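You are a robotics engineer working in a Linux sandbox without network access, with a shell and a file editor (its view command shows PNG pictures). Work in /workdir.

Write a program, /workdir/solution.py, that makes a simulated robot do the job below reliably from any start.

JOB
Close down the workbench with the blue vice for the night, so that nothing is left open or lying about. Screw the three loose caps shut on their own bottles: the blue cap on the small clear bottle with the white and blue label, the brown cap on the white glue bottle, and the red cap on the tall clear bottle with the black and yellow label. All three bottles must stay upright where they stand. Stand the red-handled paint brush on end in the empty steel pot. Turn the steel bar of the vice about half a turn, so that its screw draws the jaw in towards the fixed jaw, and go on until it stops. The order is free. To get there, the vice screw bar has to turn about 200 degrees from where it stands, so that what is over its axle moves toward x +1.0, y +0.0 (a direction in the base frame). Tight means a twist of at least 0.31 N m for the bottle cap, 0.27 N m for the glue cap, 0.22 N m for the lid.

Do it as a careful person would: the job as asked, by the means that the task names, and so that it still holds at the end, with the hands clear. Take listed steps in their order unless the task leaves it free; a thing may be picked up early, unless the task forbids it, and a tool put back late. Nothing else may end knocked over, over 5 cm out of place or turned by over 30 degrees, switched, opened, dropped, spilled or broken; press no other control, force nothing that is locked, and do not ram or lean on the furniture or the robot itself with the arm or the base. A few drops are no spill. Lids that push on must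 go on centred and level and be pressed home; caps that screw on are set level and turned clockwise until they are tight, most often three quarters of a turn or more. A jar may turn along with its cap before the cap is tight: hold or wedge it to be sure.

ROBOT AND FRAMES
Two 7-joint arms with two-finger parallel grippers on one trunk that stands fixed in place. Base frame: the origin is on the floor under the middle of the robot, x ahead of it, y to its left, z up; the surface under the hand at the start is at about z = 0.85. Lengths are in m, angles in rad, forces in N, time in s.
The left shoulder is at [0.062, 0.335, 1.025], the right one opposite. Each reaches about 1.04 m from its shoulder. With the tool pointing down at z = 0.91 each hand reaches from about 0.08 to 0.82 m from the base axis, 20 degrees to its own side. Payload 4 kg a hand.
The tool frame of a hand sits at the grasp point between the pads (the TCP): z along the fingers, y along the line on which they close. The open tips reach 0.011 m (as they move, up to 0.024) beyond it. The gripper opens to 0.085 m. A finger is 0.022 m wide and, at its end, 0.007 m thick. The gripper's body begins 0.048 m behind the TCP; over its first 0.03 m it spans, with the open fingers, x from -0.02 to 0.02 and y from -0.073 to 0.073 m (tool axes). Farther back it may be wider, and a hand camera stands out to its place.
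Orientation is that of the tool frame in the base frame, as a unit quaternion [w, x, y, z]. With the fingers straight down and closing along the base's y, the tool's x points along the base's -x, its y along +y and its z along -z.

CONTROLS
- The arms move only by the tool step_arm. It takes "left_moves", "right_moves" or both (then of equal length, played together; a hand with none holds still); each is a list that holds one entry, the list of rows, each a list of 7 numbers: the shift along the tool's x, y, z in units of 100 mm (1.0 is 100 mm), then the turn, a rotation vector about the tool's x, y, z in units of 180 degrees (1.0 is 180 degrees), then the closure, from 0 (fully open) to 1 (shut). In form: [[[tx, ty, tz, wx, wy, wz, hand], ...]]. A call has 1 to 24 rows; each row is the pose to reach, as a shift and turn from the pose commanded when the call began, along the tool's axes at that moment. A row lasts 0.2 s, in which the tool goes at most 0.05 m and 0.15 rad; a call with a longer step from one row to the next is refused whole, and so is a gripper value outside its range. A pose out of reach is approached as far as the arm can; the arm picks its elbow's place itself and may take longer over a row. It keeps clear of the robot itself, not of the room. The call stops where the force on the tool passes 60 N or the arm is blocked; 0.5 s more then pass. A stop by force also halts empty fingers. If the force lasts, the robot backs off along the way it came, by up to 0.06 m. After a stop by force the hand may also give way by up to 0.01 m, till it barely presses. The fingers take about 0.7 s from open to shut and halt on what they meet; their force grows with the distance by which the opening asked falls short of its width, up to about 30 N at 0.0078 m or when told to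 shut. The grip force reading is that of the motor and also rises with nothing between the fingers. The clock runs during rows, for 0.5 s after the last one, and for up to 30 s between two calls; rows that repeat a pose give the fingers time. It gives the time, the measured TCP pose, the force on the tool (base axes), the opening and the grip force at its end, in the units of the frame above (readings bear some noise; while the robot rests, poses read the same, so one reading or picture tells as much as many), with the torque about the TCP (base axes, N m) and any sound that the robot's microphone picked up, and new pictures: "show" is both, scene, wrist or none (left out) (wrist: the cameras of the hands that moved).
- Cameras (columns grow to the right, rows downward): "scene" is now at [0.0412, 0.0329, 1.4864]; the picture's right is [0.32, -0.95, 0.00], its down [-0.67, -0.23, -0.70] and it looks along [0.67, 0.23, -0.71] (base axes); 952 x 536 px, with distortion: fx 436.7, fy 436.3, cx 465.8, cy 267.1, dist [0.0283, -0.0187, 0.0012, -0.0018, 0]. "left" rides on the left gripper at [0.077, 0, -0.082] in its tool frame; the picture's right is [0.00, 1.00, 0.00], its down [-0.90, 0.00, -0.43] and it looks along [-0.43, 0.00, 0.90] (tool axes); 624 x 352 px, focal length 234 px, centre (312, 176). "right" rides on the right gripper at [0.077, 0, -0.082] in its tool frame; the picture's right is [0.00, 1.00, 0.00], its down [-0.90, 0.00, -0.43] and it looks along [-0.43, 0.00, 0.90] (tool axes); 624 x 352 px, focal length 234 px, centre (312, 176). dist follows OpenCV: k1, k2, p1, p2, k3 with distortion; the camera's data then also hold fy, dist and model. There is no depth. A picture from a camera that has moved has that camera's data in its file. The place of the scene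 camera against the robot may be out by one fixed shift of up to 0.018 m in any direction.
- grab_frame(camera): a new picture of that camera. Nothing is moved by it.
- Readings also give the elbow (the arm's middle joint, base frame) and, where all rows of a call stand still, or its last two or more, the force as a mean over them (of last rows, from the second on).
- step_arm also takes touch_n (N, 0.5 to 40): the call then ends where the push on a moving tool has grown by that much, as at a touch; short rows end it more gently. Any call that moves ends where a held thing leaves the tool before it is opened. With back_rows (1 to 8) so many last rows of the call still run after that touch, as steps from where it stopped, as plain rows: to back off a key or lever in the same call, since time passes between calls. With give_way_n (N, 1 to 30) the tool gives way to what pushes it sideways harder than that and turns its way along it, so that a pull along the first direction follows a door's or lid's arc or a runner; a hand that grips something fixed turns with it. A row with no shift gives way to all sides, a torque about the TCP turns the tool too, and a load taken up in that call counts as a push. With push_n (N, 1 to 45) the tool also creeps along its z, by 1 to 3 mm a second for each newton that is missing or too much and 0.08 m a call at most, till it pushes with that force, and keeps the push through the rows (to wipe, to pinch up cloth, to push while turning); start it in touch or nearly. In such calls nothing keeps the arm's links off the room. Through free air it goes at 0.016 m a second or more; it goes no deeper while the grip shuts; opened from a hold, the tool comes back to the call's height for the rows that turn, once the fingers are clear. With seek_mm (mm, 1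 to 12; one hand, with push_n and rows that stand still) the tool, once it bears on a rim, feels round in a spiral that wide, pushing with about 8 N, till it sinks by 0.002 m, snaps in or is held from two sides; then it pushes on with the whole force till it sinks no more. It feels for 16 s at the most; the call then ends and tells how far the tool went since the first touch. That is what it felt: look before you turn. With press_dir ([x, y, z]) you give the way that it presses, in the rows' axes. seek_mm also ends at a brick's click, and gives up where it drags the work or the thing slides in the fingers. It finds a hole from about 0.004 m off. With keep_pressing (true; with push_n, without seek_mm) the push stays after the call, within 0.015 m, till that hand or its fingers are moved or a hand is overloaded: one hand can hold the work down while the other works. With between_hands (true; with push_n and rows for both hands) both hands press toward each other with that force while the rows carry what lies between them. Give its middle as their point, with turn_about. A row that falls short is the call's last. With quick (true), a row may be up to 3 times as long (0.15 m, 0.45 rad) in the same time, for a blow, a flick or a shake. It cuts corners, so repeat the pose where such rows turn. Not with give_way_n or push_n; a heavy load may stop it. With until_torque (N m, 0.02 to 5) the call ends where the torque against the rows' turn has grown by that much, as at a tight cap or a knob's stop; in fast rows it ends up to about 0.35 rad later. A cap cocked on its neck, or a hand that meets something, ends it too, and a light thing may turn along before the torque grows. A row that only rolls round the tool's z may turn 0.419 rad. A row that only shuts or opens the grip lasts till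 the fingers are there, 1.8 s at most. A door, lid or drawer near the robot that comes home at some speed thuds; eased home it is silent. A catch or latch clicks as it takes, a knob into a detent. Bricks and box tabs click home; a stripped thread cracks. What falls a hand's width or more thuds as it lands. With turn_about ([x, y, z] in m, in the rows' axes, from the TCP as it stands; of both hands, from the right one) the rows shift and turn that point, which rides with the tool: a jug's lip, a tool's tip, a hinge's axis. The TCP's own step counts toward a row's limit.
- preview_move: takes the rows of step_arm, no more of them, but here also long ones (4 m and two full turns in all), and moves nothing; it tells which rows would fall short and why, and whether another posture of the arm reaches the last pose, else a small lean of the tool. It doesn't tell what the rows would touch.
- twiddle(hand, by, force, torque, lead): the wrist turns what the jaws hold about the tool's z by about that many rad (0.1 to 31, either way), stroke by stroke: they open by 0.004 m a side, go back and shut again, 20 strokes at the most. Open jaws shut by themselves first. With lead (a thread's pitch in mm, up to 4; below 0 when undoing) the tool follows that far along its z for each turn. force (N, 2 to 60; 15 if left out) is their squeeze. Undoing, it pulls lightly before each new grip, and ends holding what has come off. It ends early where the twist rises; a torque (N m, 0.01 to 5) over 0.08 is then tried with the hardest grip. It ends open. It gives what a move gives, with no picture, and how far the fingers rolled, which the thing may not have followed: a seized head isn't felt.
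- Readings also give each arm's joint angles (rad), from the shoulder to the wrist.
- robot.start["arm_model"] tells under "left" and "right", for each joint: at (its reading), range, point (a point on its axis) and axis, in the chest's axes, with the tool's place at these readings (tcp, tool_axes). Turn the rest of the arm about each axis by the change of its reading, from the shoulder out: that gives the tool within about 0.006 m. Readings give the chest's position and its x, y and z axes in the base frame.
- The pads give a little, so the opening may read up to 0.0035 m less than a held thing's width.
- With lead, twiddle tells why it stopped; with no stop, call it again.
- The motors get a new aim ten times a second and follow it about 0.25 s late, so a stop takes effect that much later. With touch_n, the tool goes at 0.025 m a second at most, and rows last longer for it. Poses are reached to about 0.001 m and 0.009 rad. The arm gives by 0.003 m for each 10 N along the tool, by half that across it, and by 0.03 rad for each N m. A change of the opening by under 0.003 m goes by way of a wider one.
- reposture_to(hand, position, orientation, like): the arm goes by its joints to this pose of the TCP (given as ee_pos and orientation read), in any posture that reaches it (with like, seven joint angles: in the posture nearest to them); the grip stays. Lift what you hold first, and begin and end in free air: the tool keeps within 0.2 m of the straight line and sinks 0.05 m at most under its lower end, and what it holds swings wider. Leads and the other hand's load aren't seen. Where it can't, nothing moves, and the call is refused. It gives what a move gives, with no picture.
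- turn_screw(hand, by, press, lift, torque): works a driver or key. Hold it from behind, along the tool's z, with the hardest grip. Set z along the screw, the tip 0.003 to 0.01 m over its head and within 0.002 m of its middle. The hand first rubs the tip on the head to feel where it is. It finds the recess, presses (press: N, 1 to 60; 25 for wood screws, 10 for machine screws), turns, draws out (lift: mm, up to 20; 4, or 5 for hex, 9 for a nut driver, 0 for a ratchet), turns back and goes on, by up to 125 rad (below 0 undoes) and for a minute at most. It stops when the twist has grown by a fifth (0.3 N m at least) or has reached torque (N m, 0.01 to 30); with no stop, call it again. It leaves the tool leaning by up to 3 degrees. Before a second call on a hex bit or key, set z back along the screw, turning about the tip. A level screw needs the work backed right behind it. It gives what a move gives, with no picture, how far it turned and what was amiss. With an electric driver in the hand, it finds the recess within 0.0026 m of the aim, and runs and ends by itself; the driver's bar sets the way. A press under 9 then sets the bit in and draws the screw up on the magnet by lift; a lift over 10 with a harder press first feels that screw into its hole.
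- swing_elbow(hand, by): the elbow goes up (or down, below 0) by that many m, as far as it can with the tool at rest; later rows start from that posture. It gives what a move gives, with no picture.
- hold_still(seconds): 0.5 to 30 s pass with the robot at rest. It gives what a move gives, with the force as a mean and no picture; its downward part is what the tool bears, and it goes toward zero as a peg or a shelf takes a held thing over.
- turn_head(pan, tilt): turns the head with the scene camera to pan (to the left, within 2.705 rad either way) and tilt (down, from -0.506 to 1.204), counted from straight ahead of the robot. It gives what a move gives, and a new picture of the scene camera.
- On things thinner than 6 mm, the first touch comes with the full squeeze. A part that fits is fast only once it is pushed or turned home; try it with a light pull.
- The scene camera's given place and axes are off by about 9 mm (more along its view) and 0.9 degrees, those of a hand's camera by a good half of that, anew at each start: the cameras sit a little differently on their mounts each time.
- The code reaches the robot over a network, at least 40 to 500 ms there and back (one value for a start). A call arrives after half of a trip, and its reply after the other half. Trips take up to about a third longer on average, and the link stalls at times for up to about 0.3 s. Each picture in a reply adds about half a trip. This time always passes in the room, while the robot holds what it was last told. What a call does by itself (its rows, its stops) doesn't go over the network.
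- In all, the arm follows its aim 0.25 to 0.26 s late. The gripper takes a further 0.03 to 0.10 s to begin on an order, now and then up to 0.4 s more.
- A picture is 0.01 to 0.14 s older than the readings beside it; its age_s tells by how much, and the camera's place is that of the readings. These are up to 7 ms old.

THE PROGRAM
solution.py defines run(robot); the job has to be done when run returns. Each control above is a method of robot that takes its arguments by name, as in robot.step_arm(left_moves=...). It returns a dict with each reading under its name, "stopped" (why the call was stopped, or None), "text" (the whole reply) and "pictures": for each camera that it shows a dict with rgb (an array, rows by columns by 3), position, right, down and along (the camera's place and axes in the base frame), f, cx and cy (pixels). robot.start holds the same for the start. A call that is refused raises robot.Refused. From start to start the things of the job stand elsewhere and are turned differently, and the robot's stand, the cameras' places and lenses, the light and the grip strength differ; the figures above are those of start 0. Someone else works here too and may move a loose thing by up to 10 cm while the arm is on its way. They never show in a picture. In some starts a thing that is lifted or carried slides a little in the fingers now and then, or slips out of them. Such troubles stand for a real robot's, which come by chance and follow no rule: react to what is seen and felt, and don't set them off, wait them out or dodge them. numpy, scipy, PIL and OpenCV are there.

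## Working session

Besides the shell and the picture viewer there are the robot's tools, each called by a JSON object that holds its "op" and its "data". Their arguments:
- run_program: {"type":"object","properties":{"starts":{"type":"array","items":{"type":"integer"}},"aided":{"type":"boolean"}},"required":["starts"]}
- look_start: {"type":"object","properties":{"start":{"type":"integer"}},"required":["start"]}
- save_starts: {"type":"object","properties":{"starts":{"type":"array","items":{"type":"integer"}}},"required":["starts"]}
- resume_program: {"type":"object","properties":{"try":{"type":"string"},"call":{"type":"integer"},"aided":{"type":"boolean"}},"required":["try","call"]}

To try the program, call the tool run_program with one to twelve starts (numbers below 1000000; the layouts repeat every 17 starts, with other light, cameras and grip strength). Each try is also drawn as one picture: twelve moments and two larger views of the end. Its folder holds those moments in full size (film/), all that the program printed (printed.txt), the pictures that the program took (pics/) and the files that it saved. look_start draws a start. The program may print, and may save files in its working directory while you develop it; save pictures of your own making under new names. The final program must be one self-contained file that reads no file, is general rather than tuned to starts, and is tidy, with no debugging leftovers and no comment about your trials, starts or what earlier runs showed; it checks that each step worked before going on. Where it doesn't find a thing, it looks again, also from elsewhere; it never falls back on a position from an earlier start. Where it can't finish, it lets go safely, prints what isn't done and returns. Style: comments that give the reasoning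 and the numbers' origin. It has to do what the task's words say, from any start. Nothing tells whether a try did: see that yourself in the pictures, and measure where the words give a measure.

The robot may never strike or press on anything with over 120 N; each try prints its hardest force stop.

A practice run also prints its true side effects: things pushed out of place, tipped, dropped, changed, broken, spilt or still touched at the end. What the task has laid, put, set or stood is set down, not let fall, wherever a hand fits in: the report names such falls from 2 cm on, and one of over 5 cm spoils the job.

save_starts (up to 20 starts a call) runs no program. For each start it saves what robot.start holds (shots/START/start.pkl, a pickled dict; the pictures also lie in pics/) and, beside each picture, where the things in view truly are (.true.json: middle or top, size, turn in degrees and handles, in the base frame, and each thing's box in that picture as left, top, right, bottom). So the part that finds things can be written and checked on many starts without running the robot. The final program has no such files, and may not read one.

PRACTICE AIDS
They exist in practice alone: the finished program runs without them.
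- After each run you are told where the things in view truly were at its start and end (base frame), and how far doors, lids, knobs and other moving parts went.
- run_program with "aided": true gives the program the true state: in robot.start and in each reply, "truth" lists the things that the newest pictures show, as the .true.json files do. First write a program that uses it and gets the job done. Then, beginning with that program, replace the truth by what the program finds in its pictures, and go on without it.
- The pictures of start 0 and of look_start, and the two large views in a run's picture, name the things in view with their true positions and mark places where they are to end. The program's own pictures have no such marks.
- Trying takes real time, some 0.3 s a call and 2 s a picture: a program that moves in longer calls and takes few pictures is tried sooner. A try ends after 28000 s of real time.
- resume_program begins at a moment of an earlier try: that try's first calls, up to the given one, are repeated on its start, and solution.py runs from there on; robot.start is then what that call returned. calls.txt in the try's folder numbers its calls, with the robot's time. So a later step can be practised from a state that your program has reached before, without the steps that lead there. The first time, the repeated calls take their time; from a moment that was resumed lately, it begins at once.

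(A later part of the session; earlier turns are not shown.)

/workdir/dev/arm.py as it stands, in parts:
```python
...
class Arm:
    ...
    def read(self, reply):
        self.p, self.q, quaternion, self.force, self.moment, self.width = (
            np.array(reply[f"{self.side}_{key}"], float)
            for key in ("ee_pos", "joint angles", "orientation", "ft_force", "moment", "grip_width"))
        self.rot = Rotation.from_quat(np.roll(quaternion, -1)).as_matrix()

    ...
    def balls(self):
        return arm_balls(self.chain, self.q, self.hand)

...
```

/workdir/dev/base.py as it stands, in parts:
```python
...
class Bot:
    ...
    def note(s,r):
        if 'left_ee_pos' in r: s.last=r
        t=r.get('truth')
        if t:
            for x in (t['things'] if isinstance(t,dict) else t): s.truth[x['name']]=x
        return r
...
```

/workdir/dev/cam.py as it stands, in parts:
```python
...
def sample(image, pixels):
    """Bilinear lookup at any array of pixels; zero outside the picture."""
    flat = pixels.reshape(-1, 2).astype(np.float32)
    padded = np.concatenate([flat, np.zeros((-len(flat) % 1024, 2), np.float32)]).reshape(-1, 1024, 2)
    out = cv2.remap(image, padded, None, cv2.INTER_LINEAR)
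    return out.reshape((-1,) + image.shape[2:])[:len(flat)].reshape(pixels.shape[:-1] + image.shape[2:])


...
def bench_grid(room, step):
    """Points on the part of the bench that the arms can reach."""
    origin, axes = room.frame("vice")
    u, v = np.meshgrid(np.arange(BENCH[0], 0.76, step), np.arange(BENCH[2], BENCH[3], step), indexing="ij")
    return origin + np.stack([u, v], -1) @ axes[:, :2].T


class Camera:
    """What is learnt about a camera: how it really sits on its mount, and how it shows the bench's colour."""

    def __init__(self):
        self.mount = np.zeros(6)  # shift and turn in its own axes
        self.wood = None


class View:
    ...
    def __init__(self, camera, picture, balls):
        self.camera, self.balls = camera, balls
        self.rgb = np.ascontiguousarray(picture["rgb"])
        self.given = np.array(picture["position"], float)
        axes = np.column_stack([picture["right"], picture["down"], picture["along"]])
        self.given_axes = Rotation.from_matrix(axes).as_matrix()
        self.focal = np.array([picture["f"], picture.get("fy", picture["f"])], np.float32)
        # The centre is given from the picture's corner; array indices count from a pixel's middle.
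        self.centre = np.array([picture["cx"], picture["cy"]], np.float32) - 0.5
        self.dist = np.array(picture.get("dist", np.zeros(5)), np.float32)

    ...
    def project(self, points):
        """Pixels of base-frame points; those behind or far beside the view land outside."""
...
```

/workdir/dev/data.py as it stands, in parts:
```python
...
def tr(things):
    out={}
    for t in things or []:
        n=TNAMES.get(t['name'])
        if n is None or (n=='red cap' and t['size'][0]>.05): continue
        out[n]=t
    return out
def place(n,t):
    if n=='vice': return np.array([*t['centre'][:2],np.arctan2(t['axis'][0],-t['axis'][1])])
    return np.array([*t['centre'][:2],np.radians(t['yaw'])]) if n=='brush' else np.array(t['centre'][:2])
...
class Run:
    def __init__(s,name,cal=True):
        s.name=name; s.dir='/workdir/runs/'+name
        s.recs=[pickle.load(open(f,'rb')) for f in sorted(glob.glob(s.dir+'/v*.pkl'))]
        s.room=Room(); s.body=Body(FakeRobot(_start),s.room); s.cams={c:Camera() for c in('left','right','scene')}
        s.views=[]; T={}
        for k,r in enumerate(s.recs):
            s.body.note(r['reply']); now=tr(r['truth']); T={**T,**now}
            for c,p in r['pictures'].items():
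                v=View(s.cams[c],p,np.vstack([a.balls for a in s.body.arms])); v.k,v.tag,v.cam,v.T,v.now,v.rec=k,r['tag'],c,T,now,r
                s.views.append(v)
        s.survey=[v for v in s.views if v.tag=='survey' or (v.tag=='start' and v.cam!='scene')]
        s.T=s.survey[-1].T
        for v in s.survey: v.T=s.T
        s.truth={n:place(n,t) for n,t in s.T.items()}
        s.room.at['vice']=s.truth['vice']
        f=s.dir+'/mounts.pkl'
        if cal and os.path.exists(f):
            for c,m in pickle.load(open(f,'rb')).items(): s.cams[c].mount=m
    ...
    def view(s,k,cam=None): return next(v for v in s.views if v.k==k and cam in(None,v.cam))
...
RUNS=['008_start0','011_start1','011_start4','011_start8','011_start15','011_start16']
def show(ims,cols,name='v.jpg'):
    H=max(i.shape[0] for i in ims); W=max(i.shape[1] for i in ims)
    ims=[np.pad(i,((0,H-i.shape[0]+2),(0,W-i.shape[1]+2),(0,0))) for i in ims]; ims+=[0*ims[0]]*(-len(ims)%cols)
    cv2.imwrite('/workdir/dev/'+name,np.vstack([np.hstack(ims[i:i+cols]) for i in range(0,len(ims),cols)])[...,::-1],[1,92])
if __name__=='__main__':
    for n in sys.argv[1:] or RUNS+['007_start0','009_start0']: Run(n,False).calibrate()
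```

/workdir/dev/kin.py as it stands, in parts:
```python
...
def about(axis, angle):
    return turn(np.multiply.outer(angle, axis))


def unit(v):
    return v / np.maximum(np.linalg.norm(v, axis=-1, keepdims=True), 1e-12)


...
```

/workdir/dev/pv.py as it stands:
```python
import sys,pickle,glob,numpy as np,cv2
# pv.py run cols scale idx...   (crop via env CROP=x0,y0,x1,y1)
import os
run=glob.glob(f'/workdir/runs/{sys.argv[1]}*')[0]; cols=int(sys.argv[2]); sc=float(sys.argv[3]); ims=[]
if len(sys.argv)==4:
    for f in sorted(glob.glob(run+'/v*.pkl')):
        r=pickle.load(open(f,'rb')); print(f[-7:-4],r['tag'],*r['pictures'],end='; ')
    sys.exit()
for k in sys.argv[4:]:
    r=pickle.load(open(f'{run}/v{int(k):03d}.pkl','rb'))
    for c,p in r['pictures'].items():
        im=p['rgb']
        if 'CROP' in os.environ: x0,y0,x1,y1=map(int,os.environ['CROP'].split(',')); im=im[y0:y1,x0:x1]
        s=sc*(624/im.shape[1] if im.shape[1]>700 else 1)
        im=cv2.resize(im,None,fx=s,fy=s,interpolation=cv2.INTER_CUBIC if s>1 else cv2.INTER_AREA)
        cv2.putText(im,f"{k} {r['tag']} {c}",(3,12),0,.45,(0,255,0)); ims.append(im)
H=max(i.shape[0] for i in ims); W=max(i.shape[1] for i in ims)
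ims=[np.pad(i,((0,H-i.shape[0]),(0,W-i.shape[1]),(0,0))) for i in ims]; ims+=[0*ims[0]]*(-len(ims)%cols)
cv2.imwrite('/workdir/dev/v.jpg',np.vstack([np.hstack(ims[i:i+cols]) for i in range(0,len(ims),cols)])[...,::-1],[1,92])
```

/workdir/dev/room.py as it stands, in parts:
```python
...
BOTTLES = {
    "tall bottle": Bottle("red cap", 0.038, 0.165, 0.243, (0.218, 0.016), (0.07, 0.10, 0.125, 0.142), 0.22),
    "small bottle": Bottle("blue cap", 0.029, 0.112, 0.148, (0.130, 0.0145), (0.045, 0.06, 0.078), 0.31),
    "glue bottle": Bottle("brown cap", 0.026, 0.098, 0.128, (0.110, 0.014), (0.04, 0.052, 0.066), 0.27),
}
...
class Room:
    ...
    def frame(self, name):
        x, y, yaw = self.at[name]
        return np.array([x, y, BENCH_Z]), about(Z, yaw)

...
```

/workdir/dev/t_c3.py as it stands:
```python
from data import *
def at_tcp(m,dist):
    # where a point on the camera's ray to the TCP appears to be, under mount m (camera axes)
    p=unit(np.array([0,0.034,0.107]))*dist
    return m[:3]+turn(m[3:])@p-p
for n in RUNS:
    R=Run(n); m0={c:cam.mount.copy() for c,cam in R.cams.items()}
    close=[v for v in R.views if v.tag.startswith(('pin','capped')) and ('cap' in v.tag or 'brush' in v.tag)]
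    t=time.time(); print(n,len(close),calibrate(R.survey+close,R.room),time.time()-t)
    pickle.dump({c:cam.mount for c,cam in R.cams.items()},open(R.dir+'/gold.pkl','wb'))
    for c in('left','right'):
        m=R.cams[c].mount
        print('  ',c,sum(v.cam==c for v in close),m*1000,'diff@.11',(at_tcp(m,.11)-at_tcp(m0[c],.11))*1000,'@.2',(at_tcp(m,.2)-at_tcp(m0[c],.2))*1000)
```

```bash
cd /workdir/dev
python3 - <<'E'
s=open('cam.py').read()
s=s.replace('''    def __init__(self):
        self.mount = np.zeros(6)  # shift and turn in its own axes
        self.wood = None
''','''    def __init__(self, picture, arm=None):
        # A hand camera is placed from the TCP's reading, which is what the moves go by.
        self.arm, self.seat = arm, (picture["position"] - arm.p) @ arm.rot if arm else None
        self.mount = np.zeros(6)  # shift and turn in its own axes
        self.wood = None
''')
s=s.replace('''        self.given = np.array(picture["position"], float)
''','''        arm = camera.arm
        self.given = arm.p + arm.rot @ camera.seat if arm else np.array(picture["position"], float)
''')
open('cam.py','w').write(s)
s=open('data.py').read()
s=s.replace("s.cams={c:Camera() for c in('left','right','scene')}","s.body.note(s.recs[0]['reply']); s.cams={c:Camera(s.recs[0]['pictures'][c],a) for c,a in zip(('left','right','scene'),s.body.arms+[None])}")
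s=s.replace("RUNS+['007_start0','009_start0']","RUNS+['007_start0']")
open('data.py','w').write(s)
E
OMP_NUM_THREADS=1 python3 data.py | grep start;  OMP_NUM_THREADS=1 python3 t_c3.py
```

```text
008_start0 (2447, np.float64(0.00022109968175476613)) 4s
011_start1 (1909, np.float64(0.00021263878449514356)) 3s
011_start4 (2202, np.float64(0.00016944777958086826)) 4s
011_start8 (1880, np.float64(0.00020386862180719542)) 3s
011_start15 (2113, np.float64(0.0002866874925227386)) 4s
011_start16 (2056, np.float64(0.0002174203160483848)) 3s
007_start0 (2445, np.float64(0.00019652012444980327)) 4s
008_start0 22 (8014, np.float64(0.0002907027662400613)) 14.094868421554565
   left 12 [  1.9497  -1.4784  18.4774  -1.8043   4.6543 -11.9048] diff@.11 [-0.0058 -0.0128  0.2182] @.2 [-0.0186 -0.0169  0.2197]
   right 10 [  1.5267  -3.0945  -6.0376 -10.6131  -2.387   -1.7015] diff@.11 [ 0.3486 -0.3576 -0.1756] @.2 [ 0.292  -0.2918 -0.1973]
011_start1 11 (4444, np.float64(0.0002328378241179263)) 8.749160528182983
   left 11 [ 1.7557  0.0354 -3.1614 -0.5787 -2.988  -9.8538] diff@.11 [-0.063  0.563 -0.024] @.2 [-0.0557  0.4606  0.0087]
   right 0 [-1.9945  0.6583  8.9704 -0.6901 -0.1152 -6.2715] diff@.11 [-0.0721 -0.028  -0.0879] @.2 [-0.0678 -0.0299 -0.0873]
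011_start4 22 (7018, np.float64(0.00023469520533650479)) 13.303355693817139
   left 19 [-0.3726  3.231  -7.7766 -0.227   9.0025 -4.7952] diff@.11 [ 0.4077  0.3731 -0.1839] @.2 [ 0.3247  0.3064 -0.1617]
   right 3 [ 4.0708  1.1164  5.944  -1.109   2.6914 -5.3422] diff@.11 [-0.2711 -0.1455  0.0045] @.2 [-0.2344 -0.1264 -0.0018]
011_start8 11 (4686, np.float64(0.0002685369416481065)) 7.972474575042725
   left 3 [ 3.4431 -9.3616  5.4109 -5.5637  2.817  10.3577] diff@.11 [0.2818 0.2372 0.2018] @.2 [0.242  0.1968 0.2149]
   right 8 [-1.695  -5.1428 -2.4222  7.2408 -2.7992 -0.6418] diff@.11 [-0.0236 -0.1056 -0.2312] @.2 [-0.0254 -0.0653 -0.2437]
011_start15 11 (5146, np.float64(0.00031586301903506475)) 8.624621629714966
   left 9 [-2.8036 -1.9724 -1.2031  5.2497 11.5012 -7.3538] diff@.11 [ 0.2245 -0.8326 -0.0578] @.2 [ 0.2147 -0.7072 -0.0967]
   right 2 [ 1.2656 -3.1409  2.993  -8.4371 -4.7802  4.8064] diff@.11 [-0.0452  0.0636  0.0781] @.2 [-0.0335  0.0513  0.0822]
011_start16 13 (4265, np.float64(0.0002609389334178591)) 8.779497385025024
   left 11 [-0.0642  0.1651  0.0036  2.5378  9.3246  3.8852] diff@.11 [ 0.4628  0.2455 -0.0559] @.2 [ 0.3718  0.1959 -0.0395]
   right 2 [ 4.2781 -0.9176 -8.6138  3.3649  6.4139  4.6963] diff@.11 [ 0.063  -0.0611 -0.0614] @.2 [ 0.0553 -0.0476 -0.0656]
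```

```bash
cd /workdir/dev; cat > t_col.py <<'E'
from data import *
for n in RUNS[1:4]:
    R=Run(n); g=bench_grid(R.room,.01)
    # exposure: ratio to a per-camera mosaic
    for c in('left','right','scene'):
        S=[]
        for v in R.views:
            if v.cam!=c: continue
            L=sample(np.log(v.rgb.astype(np.float32)+4),v.project(g)); ok=L[...,1]>3.9
            if ok.sum()<100: continue
            med=np.median(L[ok],0); ok&=np.abs(np.diff(L)-np.diff(med)).max(-1)<.13
            S.append((v,np.where(ok[...,None],L,np.nan),med))
        mos=np.nanmedian([s[1] for s in S],0)
        print(n,c,' '.join(f"{v.k}:{np.nanmedian((L-mos).mean(-1)):.2f}/{m[0]-m[1]:.2f},{m[1]-m[2]:.2f}" for v,L,m in S[:22]))
E
python3 -W ignore t_col.py
```

```text
011_start1 left 0:0.06/0.10,0.38 1:0.06/0.11,0.37 6:0.03/0.12,0.38 7:-0.05/0.11,0.37 8:-0.07/0.11,0.38 11:0.01/0.10,0.38 12:0.06/0.10,0.38 13:0.01/0.12,0.39 15:-0.05/0.11,0.38 16:0.02/0.11,0.37 17:-0.00/0.11,0.38 19:0.01/0.11,0.39 20:-0.16/0.12,0.39 21:0.06/0.11,0.39 23:0.04/0.10,0.33 24:-0.00/0.10,0.32 25:-0.07/0.12,0.37 27:-0.06/0.11,0.41 28:-0.03/0.11,0.41 29:0.10/0.11,0.38 31:-0.00/0.11,0.38 32:0.01/0.11,0.37
011_start1 right 0:0.03/0.18,0.41 2:-0.03/0.18,0.38 3:0.00/0.19,0.41 4:0.01/0.18,0.41 5:-0.04/0.19,0.44 14:0.04/0.19,0.41 22:0.04/0.17,0.35 30:-0.11/0.25,0.38 43:-0.02/0.19,0.34 45:-0.05/0.16,0.41 47:0.08/0.17,0.39
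011_start1 scene 0:0.00/0.22,0.43 9:0.00/0.22,0.44 10:0.00/0.22,0.44 18:0.00/0.22,0.44 26:0.00/0.22,0.44 34:0.00/0.22,0.44 41:-0.03/0.17,0.39 42:-0.00/0.22,0.44 44:-0.00/0.22,0.44 46:-0.00/0.22,0.44 48:-0.00/0.22,0.44
011_start4 left 0:0.12/0.21,0.43 1:0.12/0.21,0.43 6:-0.00/0.23,0.44 7:0.03/0.22,0.43 8:-0.09/0.22,0.46 11:0.06/0.20,0.43 12:0.05/0.20,0.43 13:-0.02/0.21,0.43 15:0.01/0.21,0.43 16:0.05/0.21,0.43 17:0.00/0.21,0.44 19:-0.05/0.24,0.47 20:-0.04/0.25,0.48 21:-0.05/0.22,0.42 23:-0.06/0.19,0.36 24:0.07/0.19,0.38 25:0.00/0.21,0.40 27:-0.02/0.22,0.47 28:-0.07/0.22,0.48 29:-0.03/0.22,0.45 31:0.08/0.21,0.45 32:0.02/0.21,0.45
011_start4 right 0:-0.00/0.22,0.47 2:-0.01/0.24,0.47 3:-0.01/0.23,0.47 4:-0.08/0.23,0.47 5:0.00/0.23,0.49 14:0.00/0.21,0.46 22:-0.02/0.23,0.45 30:0.01/0.23,0.48 49:0.09/0.23,0.47 51:0.05/0.23,0.48 52:0.06/0.20,0.46 53:0.07/0.20,0.46 63:0.00/0.22,0.41 65:-0.02/0.23,0.46 67:0.06/0.23,0.46
011_start4 scene 0:-0.00/0.23,0.44 9:-0.00/0.23,0.44 10:0.00/0.24,0.44 18:0.00/0.23,0.44 26:0.00/0.24,0.44 34:0.00/0.23,0.44 37:0.00/0.23,0.44 41:0.00/0.23,0.44 45:0.00/0.23,0.44 50:0.00/0.23,0.44 54:0.00/0.23,0.44 61:-0.00/0.21,0.42 62:0.00/0.23,0.44 64:-0.00/0.23,0.44 66:-0.00/0.23,0.45 68:-0.00/0.23,0.45
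011_start8 left 0:0.08/0.22,0.42 1:0.01/0.21,0.42 6:-0.06/0.20,0.42 7:0.07/0.21,0.41 8:0.00/0.21,0.42 14:-0.82/0.27,0.47 22:-0.07/0.20,0.41 27:-0.03/0.23,0.43 28:-0.01/0.23,0.43 29:-0.06/0.23,0.41 31:0.02/0.22,0.38 32:0.00/0.22,0.38 33:0.01/0.22,0.42 43:-0.00/0.21,0.40 45:0.04/0.21,0.41 47:0.01/0.21,0.41
011_start8 right 0:0.02/0.22,0.45 2:-0.07/0.23,0.45 3:0.01/0.23,0.45 4:0.00/0.24,0.44 5:0.01/0.23,0.45 11:0.00/0.23,0.44 12:0.04/0.24,0.44 13:0.01/0.21,0.43 15:-0.00/0.21,0.43 16:0.08/0.21,0.42 17:0.02/0.25,0.41 19:0.00/0.24,0.45 20:-0.00/0.23,0.45 21:0.00/0.23,0.44 23:-0.08/0.24,0.45 24:0.01/0.24,0.44 25:0.05/0.24,0.44 30:0.03/0.22,0.45 35:-0.02/0.20,0.43 36:0.01/0.20,0.42 37:-0.02/0.20,0.43 38:0.00/0.23,0.42
011_start8 scene 0:0.00/0.21,0.41 9:-0.00/0.20,0.42 10:-0.00/0.20,0.42 18:-0.00/0.20,0.42 26:-0.00/0.20,0.41 34:-0.00/0.20,0.42 41:-0.00/0.20,0.41 42:-0.00/0.20,0.42 44:0.10/0.12,0.27 46:0.05/0.08,0.26 48:0.05/0.09,0.26
```

```bash
cd /workdir/dev; cat > t_col2.py <<'E'
from data import *
# (thing, radius, z, is top)
S={'redtop':('red cap',.008,.022),'redside':('red cap',.0175,.011),'bluetop':('blue cap',.007,.016),'blueside':('blue cap',.015,.008),'browntop':('brown cap',.007,.016),'brownside':('brown cap',.015,.008),
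'sm label':('small bottle',.029,.055),'sm band':('small bottle',.029,.0845),'tall black':('tall bottle',.038,.035),'tall yellow':('tall bottle',.038,.135),
'glue label':('glue bottle',.026,.06),'glue shoulder':('glue bottle',.022,.093),'glue foot':('glue bottle',.026,.015),'pot wall':('pot',.03,.04),'pot in':('pot',.008,.08),
'spray red':('spray can',.0315,.17),'spray green':('spray can',.0315,.142),'tin top':('tin',.035,.118),'tin wall':('tin',.054,.09),'tin low':('tin',.054,.025)}
out={k:[] for k in list(S)+['wood','vice','handle','ferrule','bristle']}
for n in RUNS:
    R=Run(n); g=bench_grid(R.room,.01); o,A=R.room.frame('vice')
    for c,cam in R.cams.items():
        L=np.concatenate([sample(np.log(v.rgb.astype(np.float32)+8),v.project(g)).reshape(-1,3) for v in R.survey if v.cam==c]); cam.wood=np.median(L[L[:,1]>3.9],0)
        print(n,c,np.exp(cam.wood)-8)
    for v in R.views:
        if not(v in R.survey or v.tag.startswith('pin')): continue
        L=np.log(v.rgb.astype(np.float32)+8)-v.camera.wood; F=np.dstack([L.mean(-1),L[...,0]-L[...,1],L[...,1]-L[...,2],np.ones_like(L[...,0])]).astype(np.float32)
        eye=v.place()[0]
        def add(k,P):
            f=sample(F,v.project(P)); d=unit(P-eye); t=np.clip(((v.balls[:,None,:3]-eye)*d).sum(-1),0,np.linalg.norm(P-eye,axis=-1))
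            free=(np.linalg.norm(v.balls[:,None,:3]-eye-t[...,None]*d,axis=-1)>v.balls[:,3:])[np.linalg.norm(v.balls[:,:3]-eye,axis=-1)>v.balls[:,3]+.01].all(0)
            out[k]+=list(f[(f[:,3]>.99)&free,:3])
        for k,(name,r,z) in S.items():
            if name in v.now and v.now[name]['foot_top_z'][0]<.852: xy=v.now[name]['centre'][:2]
            elif name in('tin','spray can'): xy=(o+A@([.07,.574,0] if name=='tin' else [.37,.594,0]))[:2]
            elif v in R.survey: xy=R.truth[name]
            else: continue
            c=np.append(xy,.85+z); t=unit((eye-c)*[1,1,0])
            if eye[2]-c[2]>2.5*np.linalg.norm((eye-c)[:2]) and 'top' not in k and k!='pot in': continue
            add(k,c+r*about(Z,np.linspace(-.7,.7,5))@t)
        add('wood',o+np.array([[u,w,0] for u in(-.05,.15,.3,.55) for w in(.22,.35,.5)])@A.T)
        add('vice',o+np.array([[.06,.12,.014],[-.06,.12,.014],[0,.04,.12],[.03,.19,.014],[.05,.098,.125],[0,.12,.11]])@A.T)
        if 'brush' in v.now and v.now['brush']['foot_top_z'][0]<.852:
            p=place('brush',v.now['brush']); ax=about(Z,p[2])[:,0]; c=np.append(p[:2],.859)
            add('handle',c+np.outer([-.06,-.045,-.01,0],ax)); add('ferrule',c+np.outer([.02,.03],ax)); add('bristle',c+np.outer([.05,.065],ax))
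pickle.dump(out,open('/tmp/col.pkl','wb'))
for k,a in out.items():
    a=np.array(a); q=np.percentile(a,[8,25,50,75,92],axis=0).T
    print(f'{k:14}{len(a):5}',' | '.join(' '.join(f'{x:5.2f}' for x in r) for r in q))
E
python3 -W ignore t_col2.py
```

```text
008_start0 left [176.3058 136.0295  85.4924]
008_start0 right [174.7426 135.4089  84.7177]
008_start0 scene [183.9618 145.4303  91.4353]
011_start1 left [160.6746 143.6059  97.4919]
011_start1 right [170.5342 140.7475  91.2921]
011_start1 scene [166.1435 131.9725  83.7592]
011_start4 left [166.5605 132.8081  84.    ]
011_start4 right [170.9225 135.0805  82.6802]
011_start4 scene [164.1777 128.722   81.7675]
011_start8 left [154.8543 124.5021  80.7286]
011_start8 right [145.9213 115.4608  72.0488]
011_start8 scene [146.0523 118.9732  77.2293]
011_start15 left [180.5761 142.164   90.8793]
011_start15 right [185.0269 139.9846  86.753 ]
011_start15 scene [174.416  138.5182  86.4852]
011_start16 left [167.6338 137.2083  87.5415]
011_start16 right [161.5324 137.3165  89.4376]
011_start16 scene [173.4708 135.751   85.9994]
redtop          549 -0.82 -0.69 -0.46 -0.16 -0.01 |  0.25  0.43  0.72  1.00  1.10 | -0.18 -0.17 -0.12 -0.06 -0.01
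redside         406 -1.52 -1.40 -1.28 -1.13 -0.92 |  0.37  0.57  0.71  0.82  0.90 |  0.05  0.11  0.15  0.22  0.37
bluetop         488 -0.48 -0.38 -0.26 -0.10  0.02 | -0.82 -0.75 -0.58 -0.45 -0.37 | -0.66 -0.64 -0.58 -0.51 -0.45
blueside        337 -1.45 -1.30 -1.12 -0.89 -0.66 | -0.48 -0.37 -0.28 -0.18 -0.09 | -0.54 -0.46 -0.40 -0.27 -0.13
browntop        355 -0.76 -0.66 -0.58 -0.35 -0.17 |  0.05  0.12  0.23  0.26  0.28 | -0.03  0.05  0.24  0.36  0.41
brownside       240 -1.65 -1.49 -1.30 -1.13 -0.91 |  0.18  0.23  0.27  0.29  0.32 |  0.27  0.37  0.46  0.58  0.73
sm label        380 -0.37 -0.15  0.04  0.20  0.32 | -0.13 -0.12 -0.10 -0.07 -0.03 | -0.15 -0.14 -0.11 -0.08 -0.05
sm band         340 -0.99 -0.84 -0.70 -0.55 -0.42 | -0.71 -0.55 -0.40 -0.23 -0.09 | -0.61 -0.56 -0.47 -0.30 -0.13
tall black      487 -1.52 -1.13 -0.71 -0.13  0.19 | -0.13 -0.09 -0.00  0.05  0.13 | -0.18 -0.13  0.09  0.30  0.73
tall yellow     333 -0.74 -0.63 -0.49 -0.36 -0.20 |  0.00  0.03  0.05  0.07  0.11 |  0.31  0.62  0.86  1.10  1.36
glue label      340 -0.83 -0.41 -0.21  0.08  0.21 | -0.09 -0.06 -0.02  0.01  0.05 | -0.00  0.03  0.07  0.13  0.28
glue shoulder   326 -0.27 -0.10  0.15  0.32  0.43 | -0.16 -0.15 -0.13 -0.11 -0.08 | -0.17 -0.15 -0.13 -0.11 -0.08
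glue foot       352 -0.61 -0.46 -0.21 -0.03  0.11 | -0.11 -0.10 -0.08 -0.05 -0.03 | -0.12 -0.10 -0.08 -0.06 -0.03
pot wall        461 -0.66 -0.56 -0.47 -0.38 -0.29 | -0.03  0.01  0.02  0.04  0.05 | -0.05  0.01  0.04  0.05  0.07
pot in          452 -1.38 -1.16 -1.09 -0.97 -0.67 | -0.14 -0.12 -0.11 -0.09 -0.07 | -0.15 -0.13 -0.11 -0.09 -0.06
spray red       365 -1.24 -1.15 -1.08 -0.97 -0.78 |  0.76  0.97  1.10  1.19  1.26 | -0.08 -0.02  0.11  0.18  0.23
spray green     393 -1.16 -1.08 -0.96 -0.81 -0.64 | -0.72 -0.64 -0.53 -0.35 -0.07 |  0.26  0.35  0.43  0.48  0.53
tin top         307 -0.43 -0.32 -0.22 -0.14  0.17 | -0.15 -0.12 -0.11 -0.10 -0.07 | -0.22 -0.17 -0.15 -0.13 -0.10
tin wall        320 -0.29 -0.06  0.16  0.26  0.33 | -0.13 -0.13 -0.12 -0.10 -0.06 | -0.17 -0.16 -0.14 -0.11 -0.09
tin low         365 -1.23 -1.00 -0.45 -0.05  0.12 | -0.12 -0.08 -0.00  0.21  0.23 | -0.15 -0.12 -0.03  0.25  0.29
wood           1194 -0.64 -0.16 -0.00  0.12  0.22 | -0.04 -0.01  0.01  0.02  0.04 | -0.05 -0.01  0.02  0.03  0.06
vice            394 -1.32 -1.12 -0.84 -0.57 -0.36 | -0.51 -0.46 -0.39 -0.32 -0.23 | -0.66 -0.62 -0.57 -0.50 -0.40
handle          477 -0.79 -0.62 -0.45 -0.16  0.36 | -0.04  0.25  0.57  0.74  0.85 | -0.25 -0.17 -0.14 -0.11 -0.06
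ferrule         238 -0.63 -0.37 -0.12  0.46  0.66 | -0.22 -0.16 -0.12 -0.10 -0.05 | -0.41 -0.31 -0.18 -0.15 -0.08
bristle         241 -1.55 -1.24 -0.97 -0.75 -0.53 | -0.14 -0.12 -0.10 -0.06 -0.01 | -0.18 -0.15 -0.12 -0.06  0.01
```

```bash
cd /workdir/dev; python3 pv.py 009_start0 3 1; echo; python3 pv.py 008_start0 3 1; echo; python3 pv.py 007_start0 3 1; echo; grep -h "held " ../runs/011*/printed.txt ../runs/008*/printed.txt | grep -v stop | head -50; cat > t_o.py <<'E'
from data import *
R=Run('011_start4'); o,A=R.room.frame('vice')
def plane(v,o,eu,ev,ur,vr,s,grid=.01,lab=2):
    us=np.arange(ur[0],ur[1],s); vs=np.arange(vr[1],vr[0],-s)
    im=sample(v.rgb,v.project(np.array(o)+us[None,:,None]*np.array(eu)+vs[:,None,None]*np.array(ev)))
    im=np.ascontiguousarray((255*(im/255.)**.75).astype(np.uint8))
    for k in range(int(np.ceil(ur[0]/grid)),int(ur[1]/grid)+1):
        for l in range(int(np.ceil(vr[0]/grid)),int(vr[1]/grid)+1):
            x=int(round((k*grid-ur[0])/s)); y=int(round((vr[1]-l*grid)/s))
            cv2.circle(im,(x,y),1,(0,255,0) if k else (0,255,255),-1)
            if k==int(np.ceil(ur[0]/grid)) and l%lab==0: cv2.putText(im,str(round(l*grid*1000)),(0,y+3),0,.35,(255,255,255))
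            if l==int(np.ceil(vr[0]/grid)) and k%lab==0: cv2.putText(im,str(round(k*grid*1000)),(x-8,im.shape[0]-2),0,.35,(255,255,255))
    return im
if __name__=='__main__':
  show([plane(R.view(k,c),o+z*Z,A[:,0],A[:,1],(-.16,.76),(-.03,.23),.0005,.01,4) for k,c,z in((2,'right',0),(3,'right',0),(2,'right',.125))],1)
E
python3 t_o.py
```

```text
000 start; 001  right; 002  right; 003  right; 004  right; 
000 start scene right left; 001 survey left; 002 survey right; 003 survey right; 004 survey right; 005 survey right; 006 survey left; 007 survey left; 008 survey left; 009 survey scene; 010 glance scene; 011 pin brown cap left; 012 pin brown cap left; 013 pin glue bottle left; 014 pin glue bottle right; 015 pin glue bottle left; 016 held brown cap left; 017 capped glue bottle left; 018 glance scene; 019 pin blue cap left; 020 pin blue cap left; 021 pin small bottle left; 022 pin small bottle right; 023 pin small bottle left; 024 held blue cap left; 025 capped small bottle left; 026 glance scene; 027 pin red cap left; 028 pin red cap left; 029 glance scene; 030 search scene; 031 search left; 032 search right; 033 glance scene; 034 search scene; 035 search left; 036 search right; 037 glance scene; 038 search scene; 039 search left; 040 search right; 041 glance scene; 042 search scene; 043 search left; 044 search right; 045 glance scene; 046 search scene; 047 search left; 048 search right; 049 glance scene; 050 pin brush right; 051 pin brush right; 052 held brush right; 053 glance scene; 054 pin brush right; 055 pin brush right; 056 held brush right; 057 glance scene; 058 pin brush left; 059 pin brush left; 060 glance scene; 061 pin brush right; 062 pin brush right; 063 held brush right; 064 pin brush right; 065 pin brush right; 066 held brush right; 067 glance scene; 068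 pin brush left; 069 pin brush left; 070 held brush left; 071 pin brush right; 072 pin brush right; 073 held brush right; 074 pin pot right; 075 held brush right; 076 potted right; 077 potted scene; 078 glance scene; 079 bar right; 080 bar scene; 081 bar right; 082 bar scene; 083 bar right; 084 bar scene; 
000 start scene right left; 001 survey left; 002 survey right; 003 survey right; 004 survey right; 005 survey right; 006 survey left; 007 survey left; 008 survey left; 009 survey scene; 010 pin red cap left; 011 held red cap left; 012 pin tall bottle left; 013 held red cap left; 014 pin tall bottle right; 015 pin tall bottle left; 016 held red cap left; 017 seated left; 018 stroke left; 019 stroke left; 020 stroke left; 021 stroke left; 022 stroke left; 023 tight left; 024 tight left; 025 tight left; 026 stroke left; 027 after left; 028 pin blue cap left; 029 held blue cap left; 030 pin small bottle left; 031 held blue cap left; 032 pin small bottle right; 033 pin small bottle left; 034 held blue cap left; 035 seated left; 036 stroke left; 037 stroke left; 038 tight left; 039 tight left; 040 stroke left; 041 after left; 042 pin brown cap left; 043 held brown cap left; 044 pin glue bottle left; 045 held brown cap left; 
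   held brown cap True [-0.0033 -0.0002  0.0276] tilt 0
   held blue cap True [-0.      0.0001  0.0257] tilt 0
   held red cap True [-0.0125  0.      0.0249] tilt 0
   held brush True [-0.      0.0005 -0.0003] [ 0.0003  0.0138 -0.0224]
   held brush True [ 0.0008 -0.0003  0.0005] [ 0.0002 -0.0139 -0.0138]
   held brown cap True [ 0.0006 -0.0005  0.0249] tilt 0
   held blue cap True [0.0007 0.0006 0.0244] tilt 1
   held red cap True [-0.0112 -0.0002  0.0257] tilt 0
   held brush True [-0.0001  0.0008  0.0002] [-0.0038  0.019  -0.0199]
   held brush True [0.0003 0.0001 0.0002] [-0.0033 -0.009  -0.0166]
   held brown cap True [0.0034 0.0003 0.0276] tilt 0
   held blue cap True [-0.0029 -0.0003  0.0279] tilt 0
   held red cap True [ 0.003  -0.0005  0.0267] tilt 0
   held red cap True [-0.0113 -0.0004  0.0259] tilt 0
   held brush True [ 0.0012  0.0136 -0.0012] [ 0.0072  0.2365 -0.039 ]
   held brush True [0.0018 0.0133 0.0003] [ 0.0217  0.2436 -0.0214]
   held brown cap True [0.007  0.0006 0.027 ] tilt 1
   held blue cap True [ 0.0039 -0.0003  0.0273] tilt 0
   held red cap True [-0.0121  0.0002  0.0244] tilt 0
   held brush True [-0.0002  0.0001 -0.0005] [-0.0022  0.0075  0.004 ]
   held brush True [-0.0002 -0.0006 -0.0011] [ 0.0096 -0.0139 -0.016 ]
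   held brush True [-0.0004 -0.0003  0.0007] [ 0.0005 -0.0013 -0.0018]
   held brush True [-0.0005 -0.0001  0.002 ] [ 0.0002 -0.0212  0.0057]
   held brush True [-0.004   0.0017  0.0014] [ 0.0013  0.0478 -0.0189]
   held brush True [-0.0034  0.002   0.0009] [ 0.0013  0.0485 -0.0183]
   held brown cap True [0.0001 0.0001 0.0257] tilt 1
   held blue cap True [-0.004  -0.0005  0.0275] tilt 0
   held red cap True [-0.0137  0.      0.0237] tilt 0
   held brush True [-0.0005 -0.0001  0.0006] [ 0.0004 -0.017   0.0012]
   held brush True [-0.0008  0.      0.0002] [0.0002 0.0018 0.0008]
   held brown cap True [ 0.0045 -0.      0.0268] tilt 0
   held blue cap True [-0.0001 -0.0004  0.0265] tilt 1
   held brush True [-0.0002  0.0005  0.0006] {'name': 'paint brush', 'centre': [0.566, -0.084, 0.957], 'size': [0.154, 0.036, 0.012], 'yaw': -150.0, 'tilt': 0, 'foot_top_z': [0.951, 0.964], 'handles': [[0.605, -0.061, 0.957]]}
   held brush True [ 0.0001 -0.0003  0.    ] {'name': 'paint brush', 'centre': [0.644, -0.008, 0.958], 'size': [0.154, 0.036, 0.012], 'yaw': -139.0, 'tilt': 0, 'foot_top_z': [0.952, 0.964], 'handles': [[0.678, 0.021, 0.958]]}
   held brush True [ 0.0003  0.0003 -0.0001] {'name': 'paint brush', 'centre': [0.782, 0.033, 0.938], 'size': [0.154, 0.036, 0.012], 'yaw': -112.0, 'tilt': 1, 'foot_top_z': [0.931, 0.944], 'handles': [[0.799, 0.074, 0.937]]}
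   held brush True [-0.0003  0.0003 -0.0002] {'name': 'paint brush', 'centre': [0.474, 0.092, 0.957], 'size': [0.154, 0.036, 0.012], 'yaw': 135.0, 'tilt': 0, 'foot_top_z': [0.951, 0.963], 'handles': [[0.506, 0.06, 0.956]]}
   held brush True [-0.     -0.0004 -0.0005] {'name': 'paint brush', 'centre': [0.742, 0.019, 0.949], 'size': [0.154, 0.036, 0.012], 'yaw': 133.0, 'tilt': 1, 'foot_top_z': [0.943, 0.955], 'handles': [[0.772, -0.014, 0.948]]}
   held brush True [-0.0002  0.0003  0.0007] {'name': 'paint brush', 'centre': [0.459, 0.104, 0.957], 'size': [0.154, 0.036, 0.012], 'yaw': 0.0, 'tilt': 1, 'foot_top_z': [0.95, 0.964], 'handles': [[0.414, 0.104, 0.957]]}
   held brush True [-0.0005  0.0005  0.0006] {'name': 'paint brush', 'centre': [0.887, -0.063, 1.045], 'size': [0.154, 0.036, 0.012], 'yaw': 59.0, 'tilt': 91, 'foot_top_z': [0.968, 1.122], 'handles': [[0.887, -0.063, 1.09]]}
```

View /workdir/dev/v.jpg

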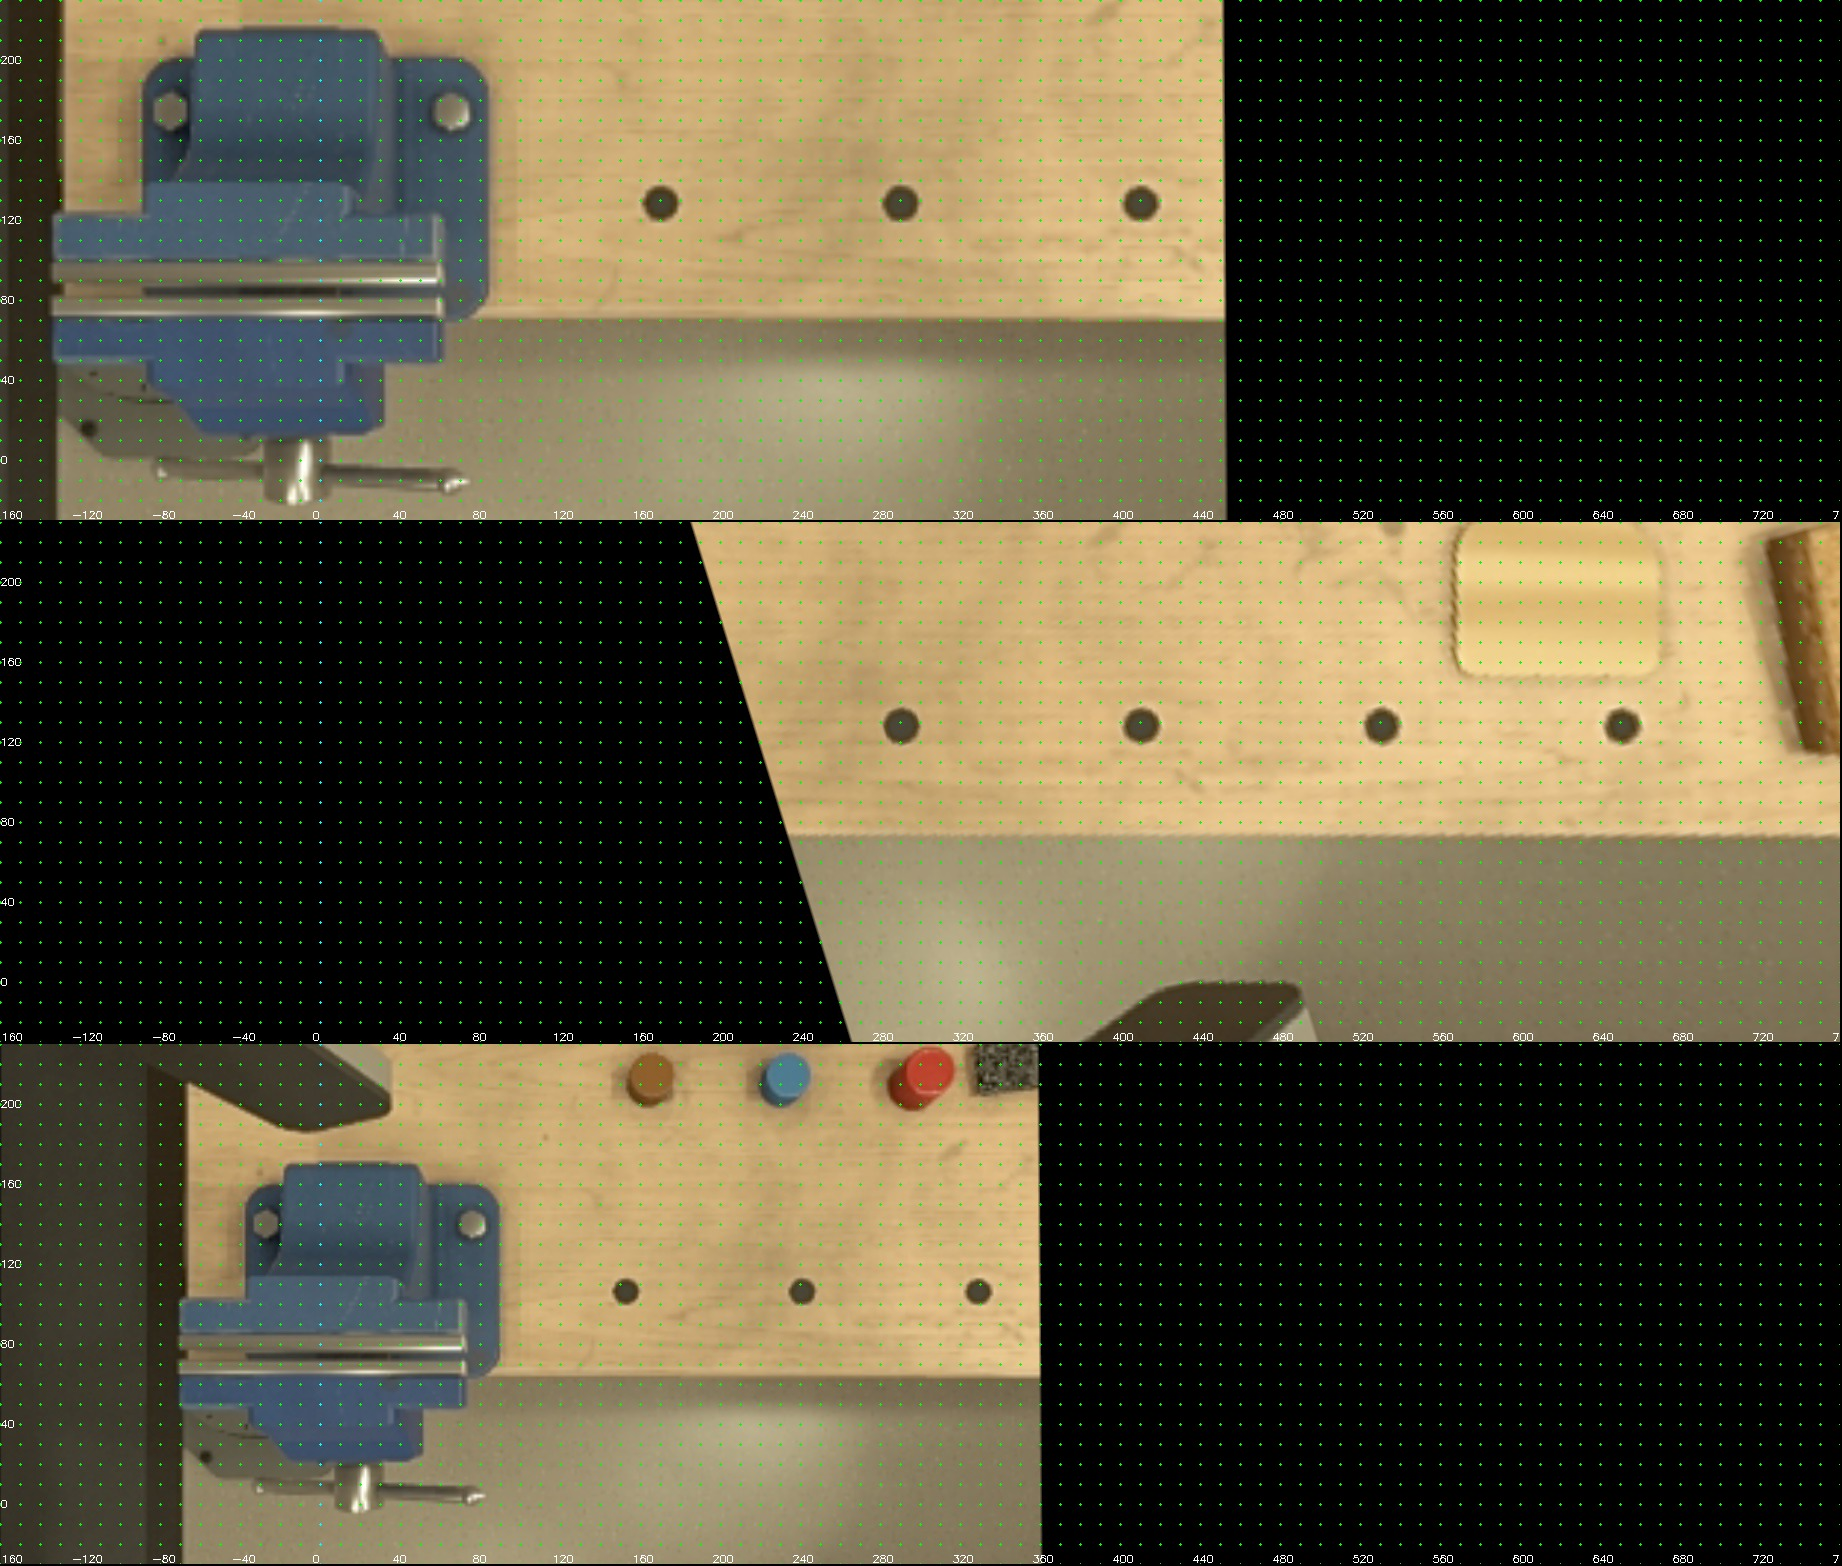

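```bash
cd /workdir/dev; cat > t_o2.py <<'E'
from t_o import *
ims=[]
for k in (1,2,3,4):
    r=pickle.load(open(f'/workdir/runs/009_start0/v{k:03d}.pkl','rb')); p=r['pictures']['right']; print(tr(r['truth']).get('red cap'))
    ims.append(p['rgb'])
for k in (28,36,39):
    v=R.view(k); t=place('brush',v.T['brush']); A=about(Z,t[2])
    ims.append(plane(v,np.append(t[:2],.856),A[:,0],A[:,1],(-.09,.09),(-.04,.04),.0003,.01,2))
R=Run('011_start1'); v=R.view(35); t=place('brush',v.T['brush']); A=about(Z,t[2]); ims.append(plane(v,np.append(t[:2],.856),A[:,0],A[:,1],(-.09,.09),(-.04,.04),.0003,.01,2))
R=Run('011_start15'); v=R.view(35); t=place('brush',v.T['brush']); A=about(Z,t[2]); ims.append(plane(v,np.append(t[:2],.856),A[:,0],A[:,1],(-.09,.09),(-.04,.04),.0003,.01,2))
show(ims,3)
E
python3 t_o2.py
```

```text
{'name': 'lid', 'centre': [0.668, -0.037, 0.861], 'size': [0.035, 0.035, 0.022], 'yaw': -133.0, 'tilt': 180, 'foot_top_z': [0.85, 0.872]}
{'name': 'lid', 'centre': [0.668, -0.037, 0.861], 'size': [0.035, 0.035, 0.022], 'yaw': -133.0, 'tilt': 180, 'foot_top_z': [0.85, 0.872]}
{'name': 'lid', 'centre': [0.668, -0.037, 0.861], 'size': [0.035, 0.035, 0.022], 'yaw': -133.0, 'tilt': 180, 'foot_top_z': [0.85, 0.872]}
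{'name': 'lid', 'centre': [0.668, -0.037, 0.861], 'size': [0.035, 0.035, 0.022], 'yaw': -133.0, 'tilt': 180, 'foot_top_z': [0.85, 0.872]}
```

View /workdir/dev/v.jpg

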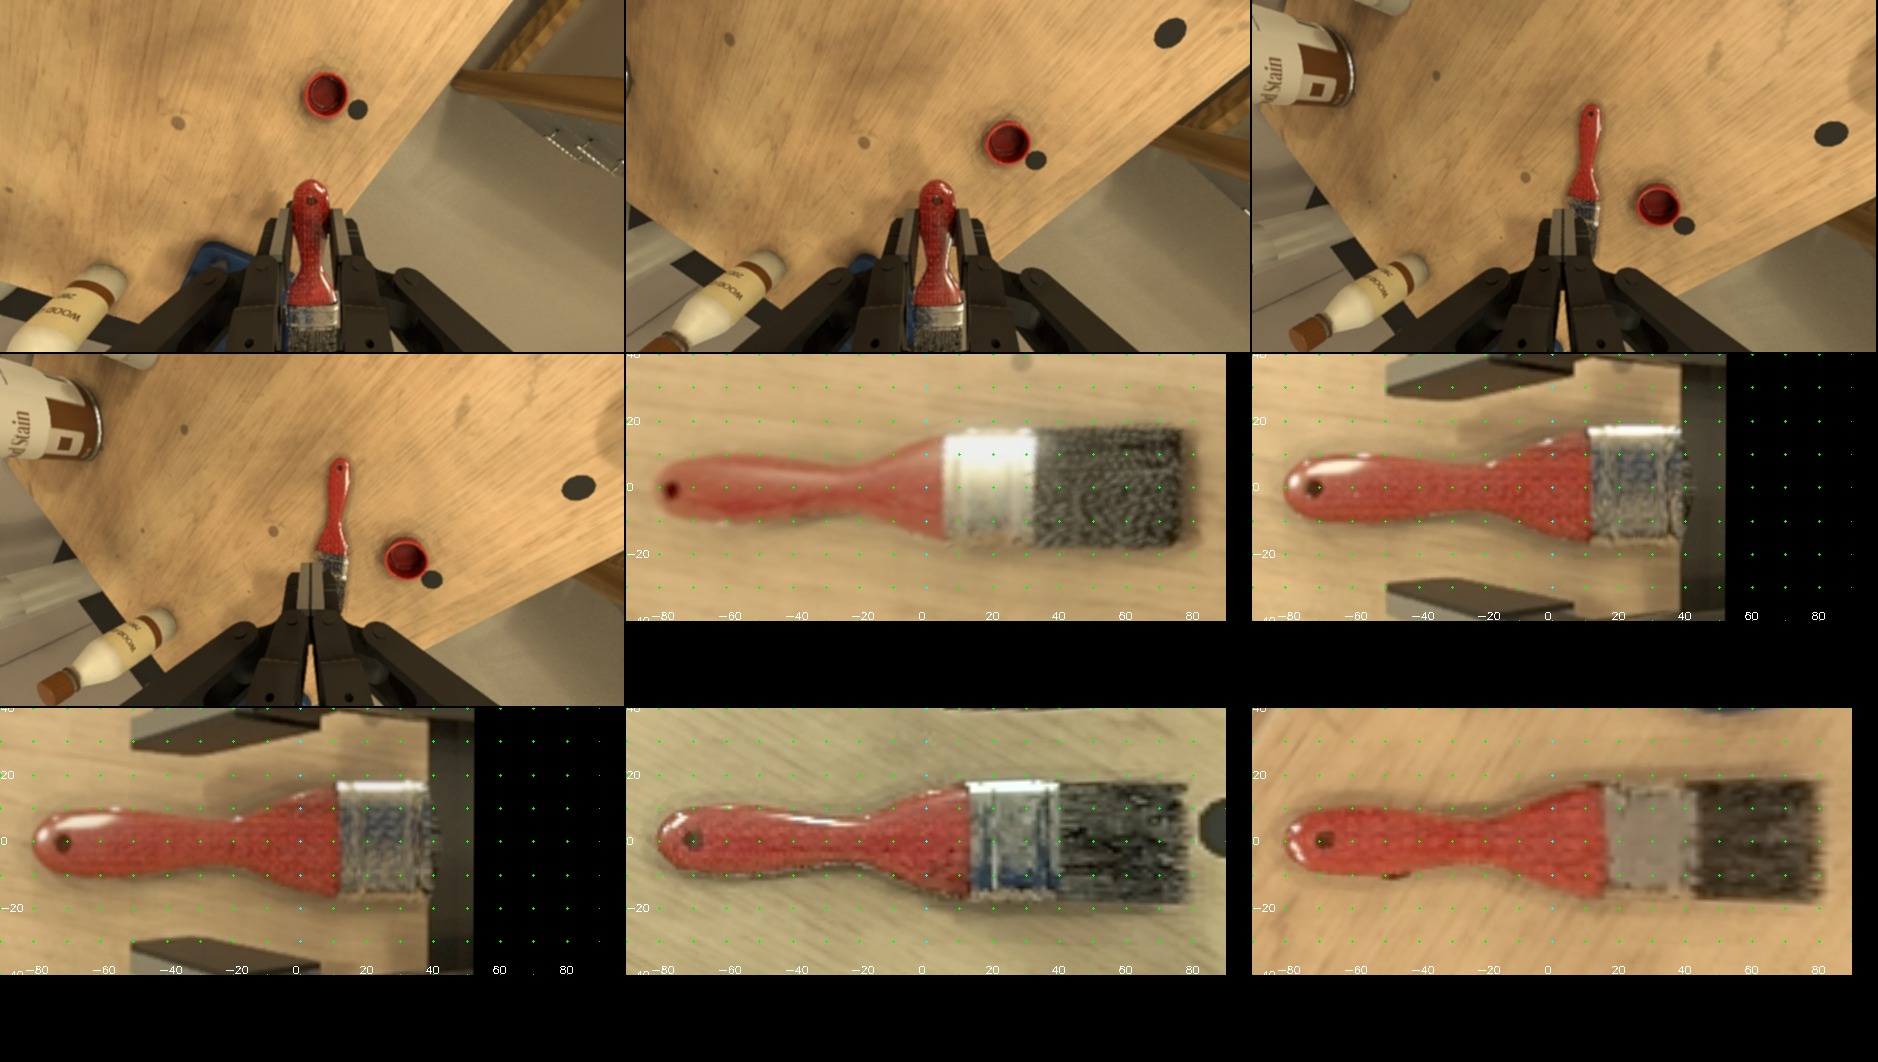

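```bash
cd /workdir/dev; cat > t_o3.py <<'E'
from t_o import *
def side(v,xy,r,h,s=.0003):
    c=np.array([*xy,.85]); d=v.place()[0]-c; d[2]=0; d=unit(d); e=np.cross(Z,d)
    return np.hstack([plane(v,c,e,Z,(-r-.012,r+.012),(-.012,h),s),plane(v,c+d*r,e,Z,(-.016,.012),(-.012,h),s)])
ims=[]
R=Run('011_start4')
for k,n in((14,'glue bottle'),(22,'small bottle'),(30,'tall bottle')):
    v=R.view(k); ims.append(side(v,v.T[n]['centre'][:2],BOTTLES[n].radius,.25))
R=Run('011_start1')
for k,n in((14,'glue bottle'),(22,'small bottle')):
    v=R.view(k); ims.append(side(v,v.T[n]['centre'][:2],BOTTLES[n].radius,.25))
cv2.imwrite('v.jpg',np.hstack(ims)[...,::-1],[1,93])
E
python3 t_o3.py
```

```text
(no output)
```

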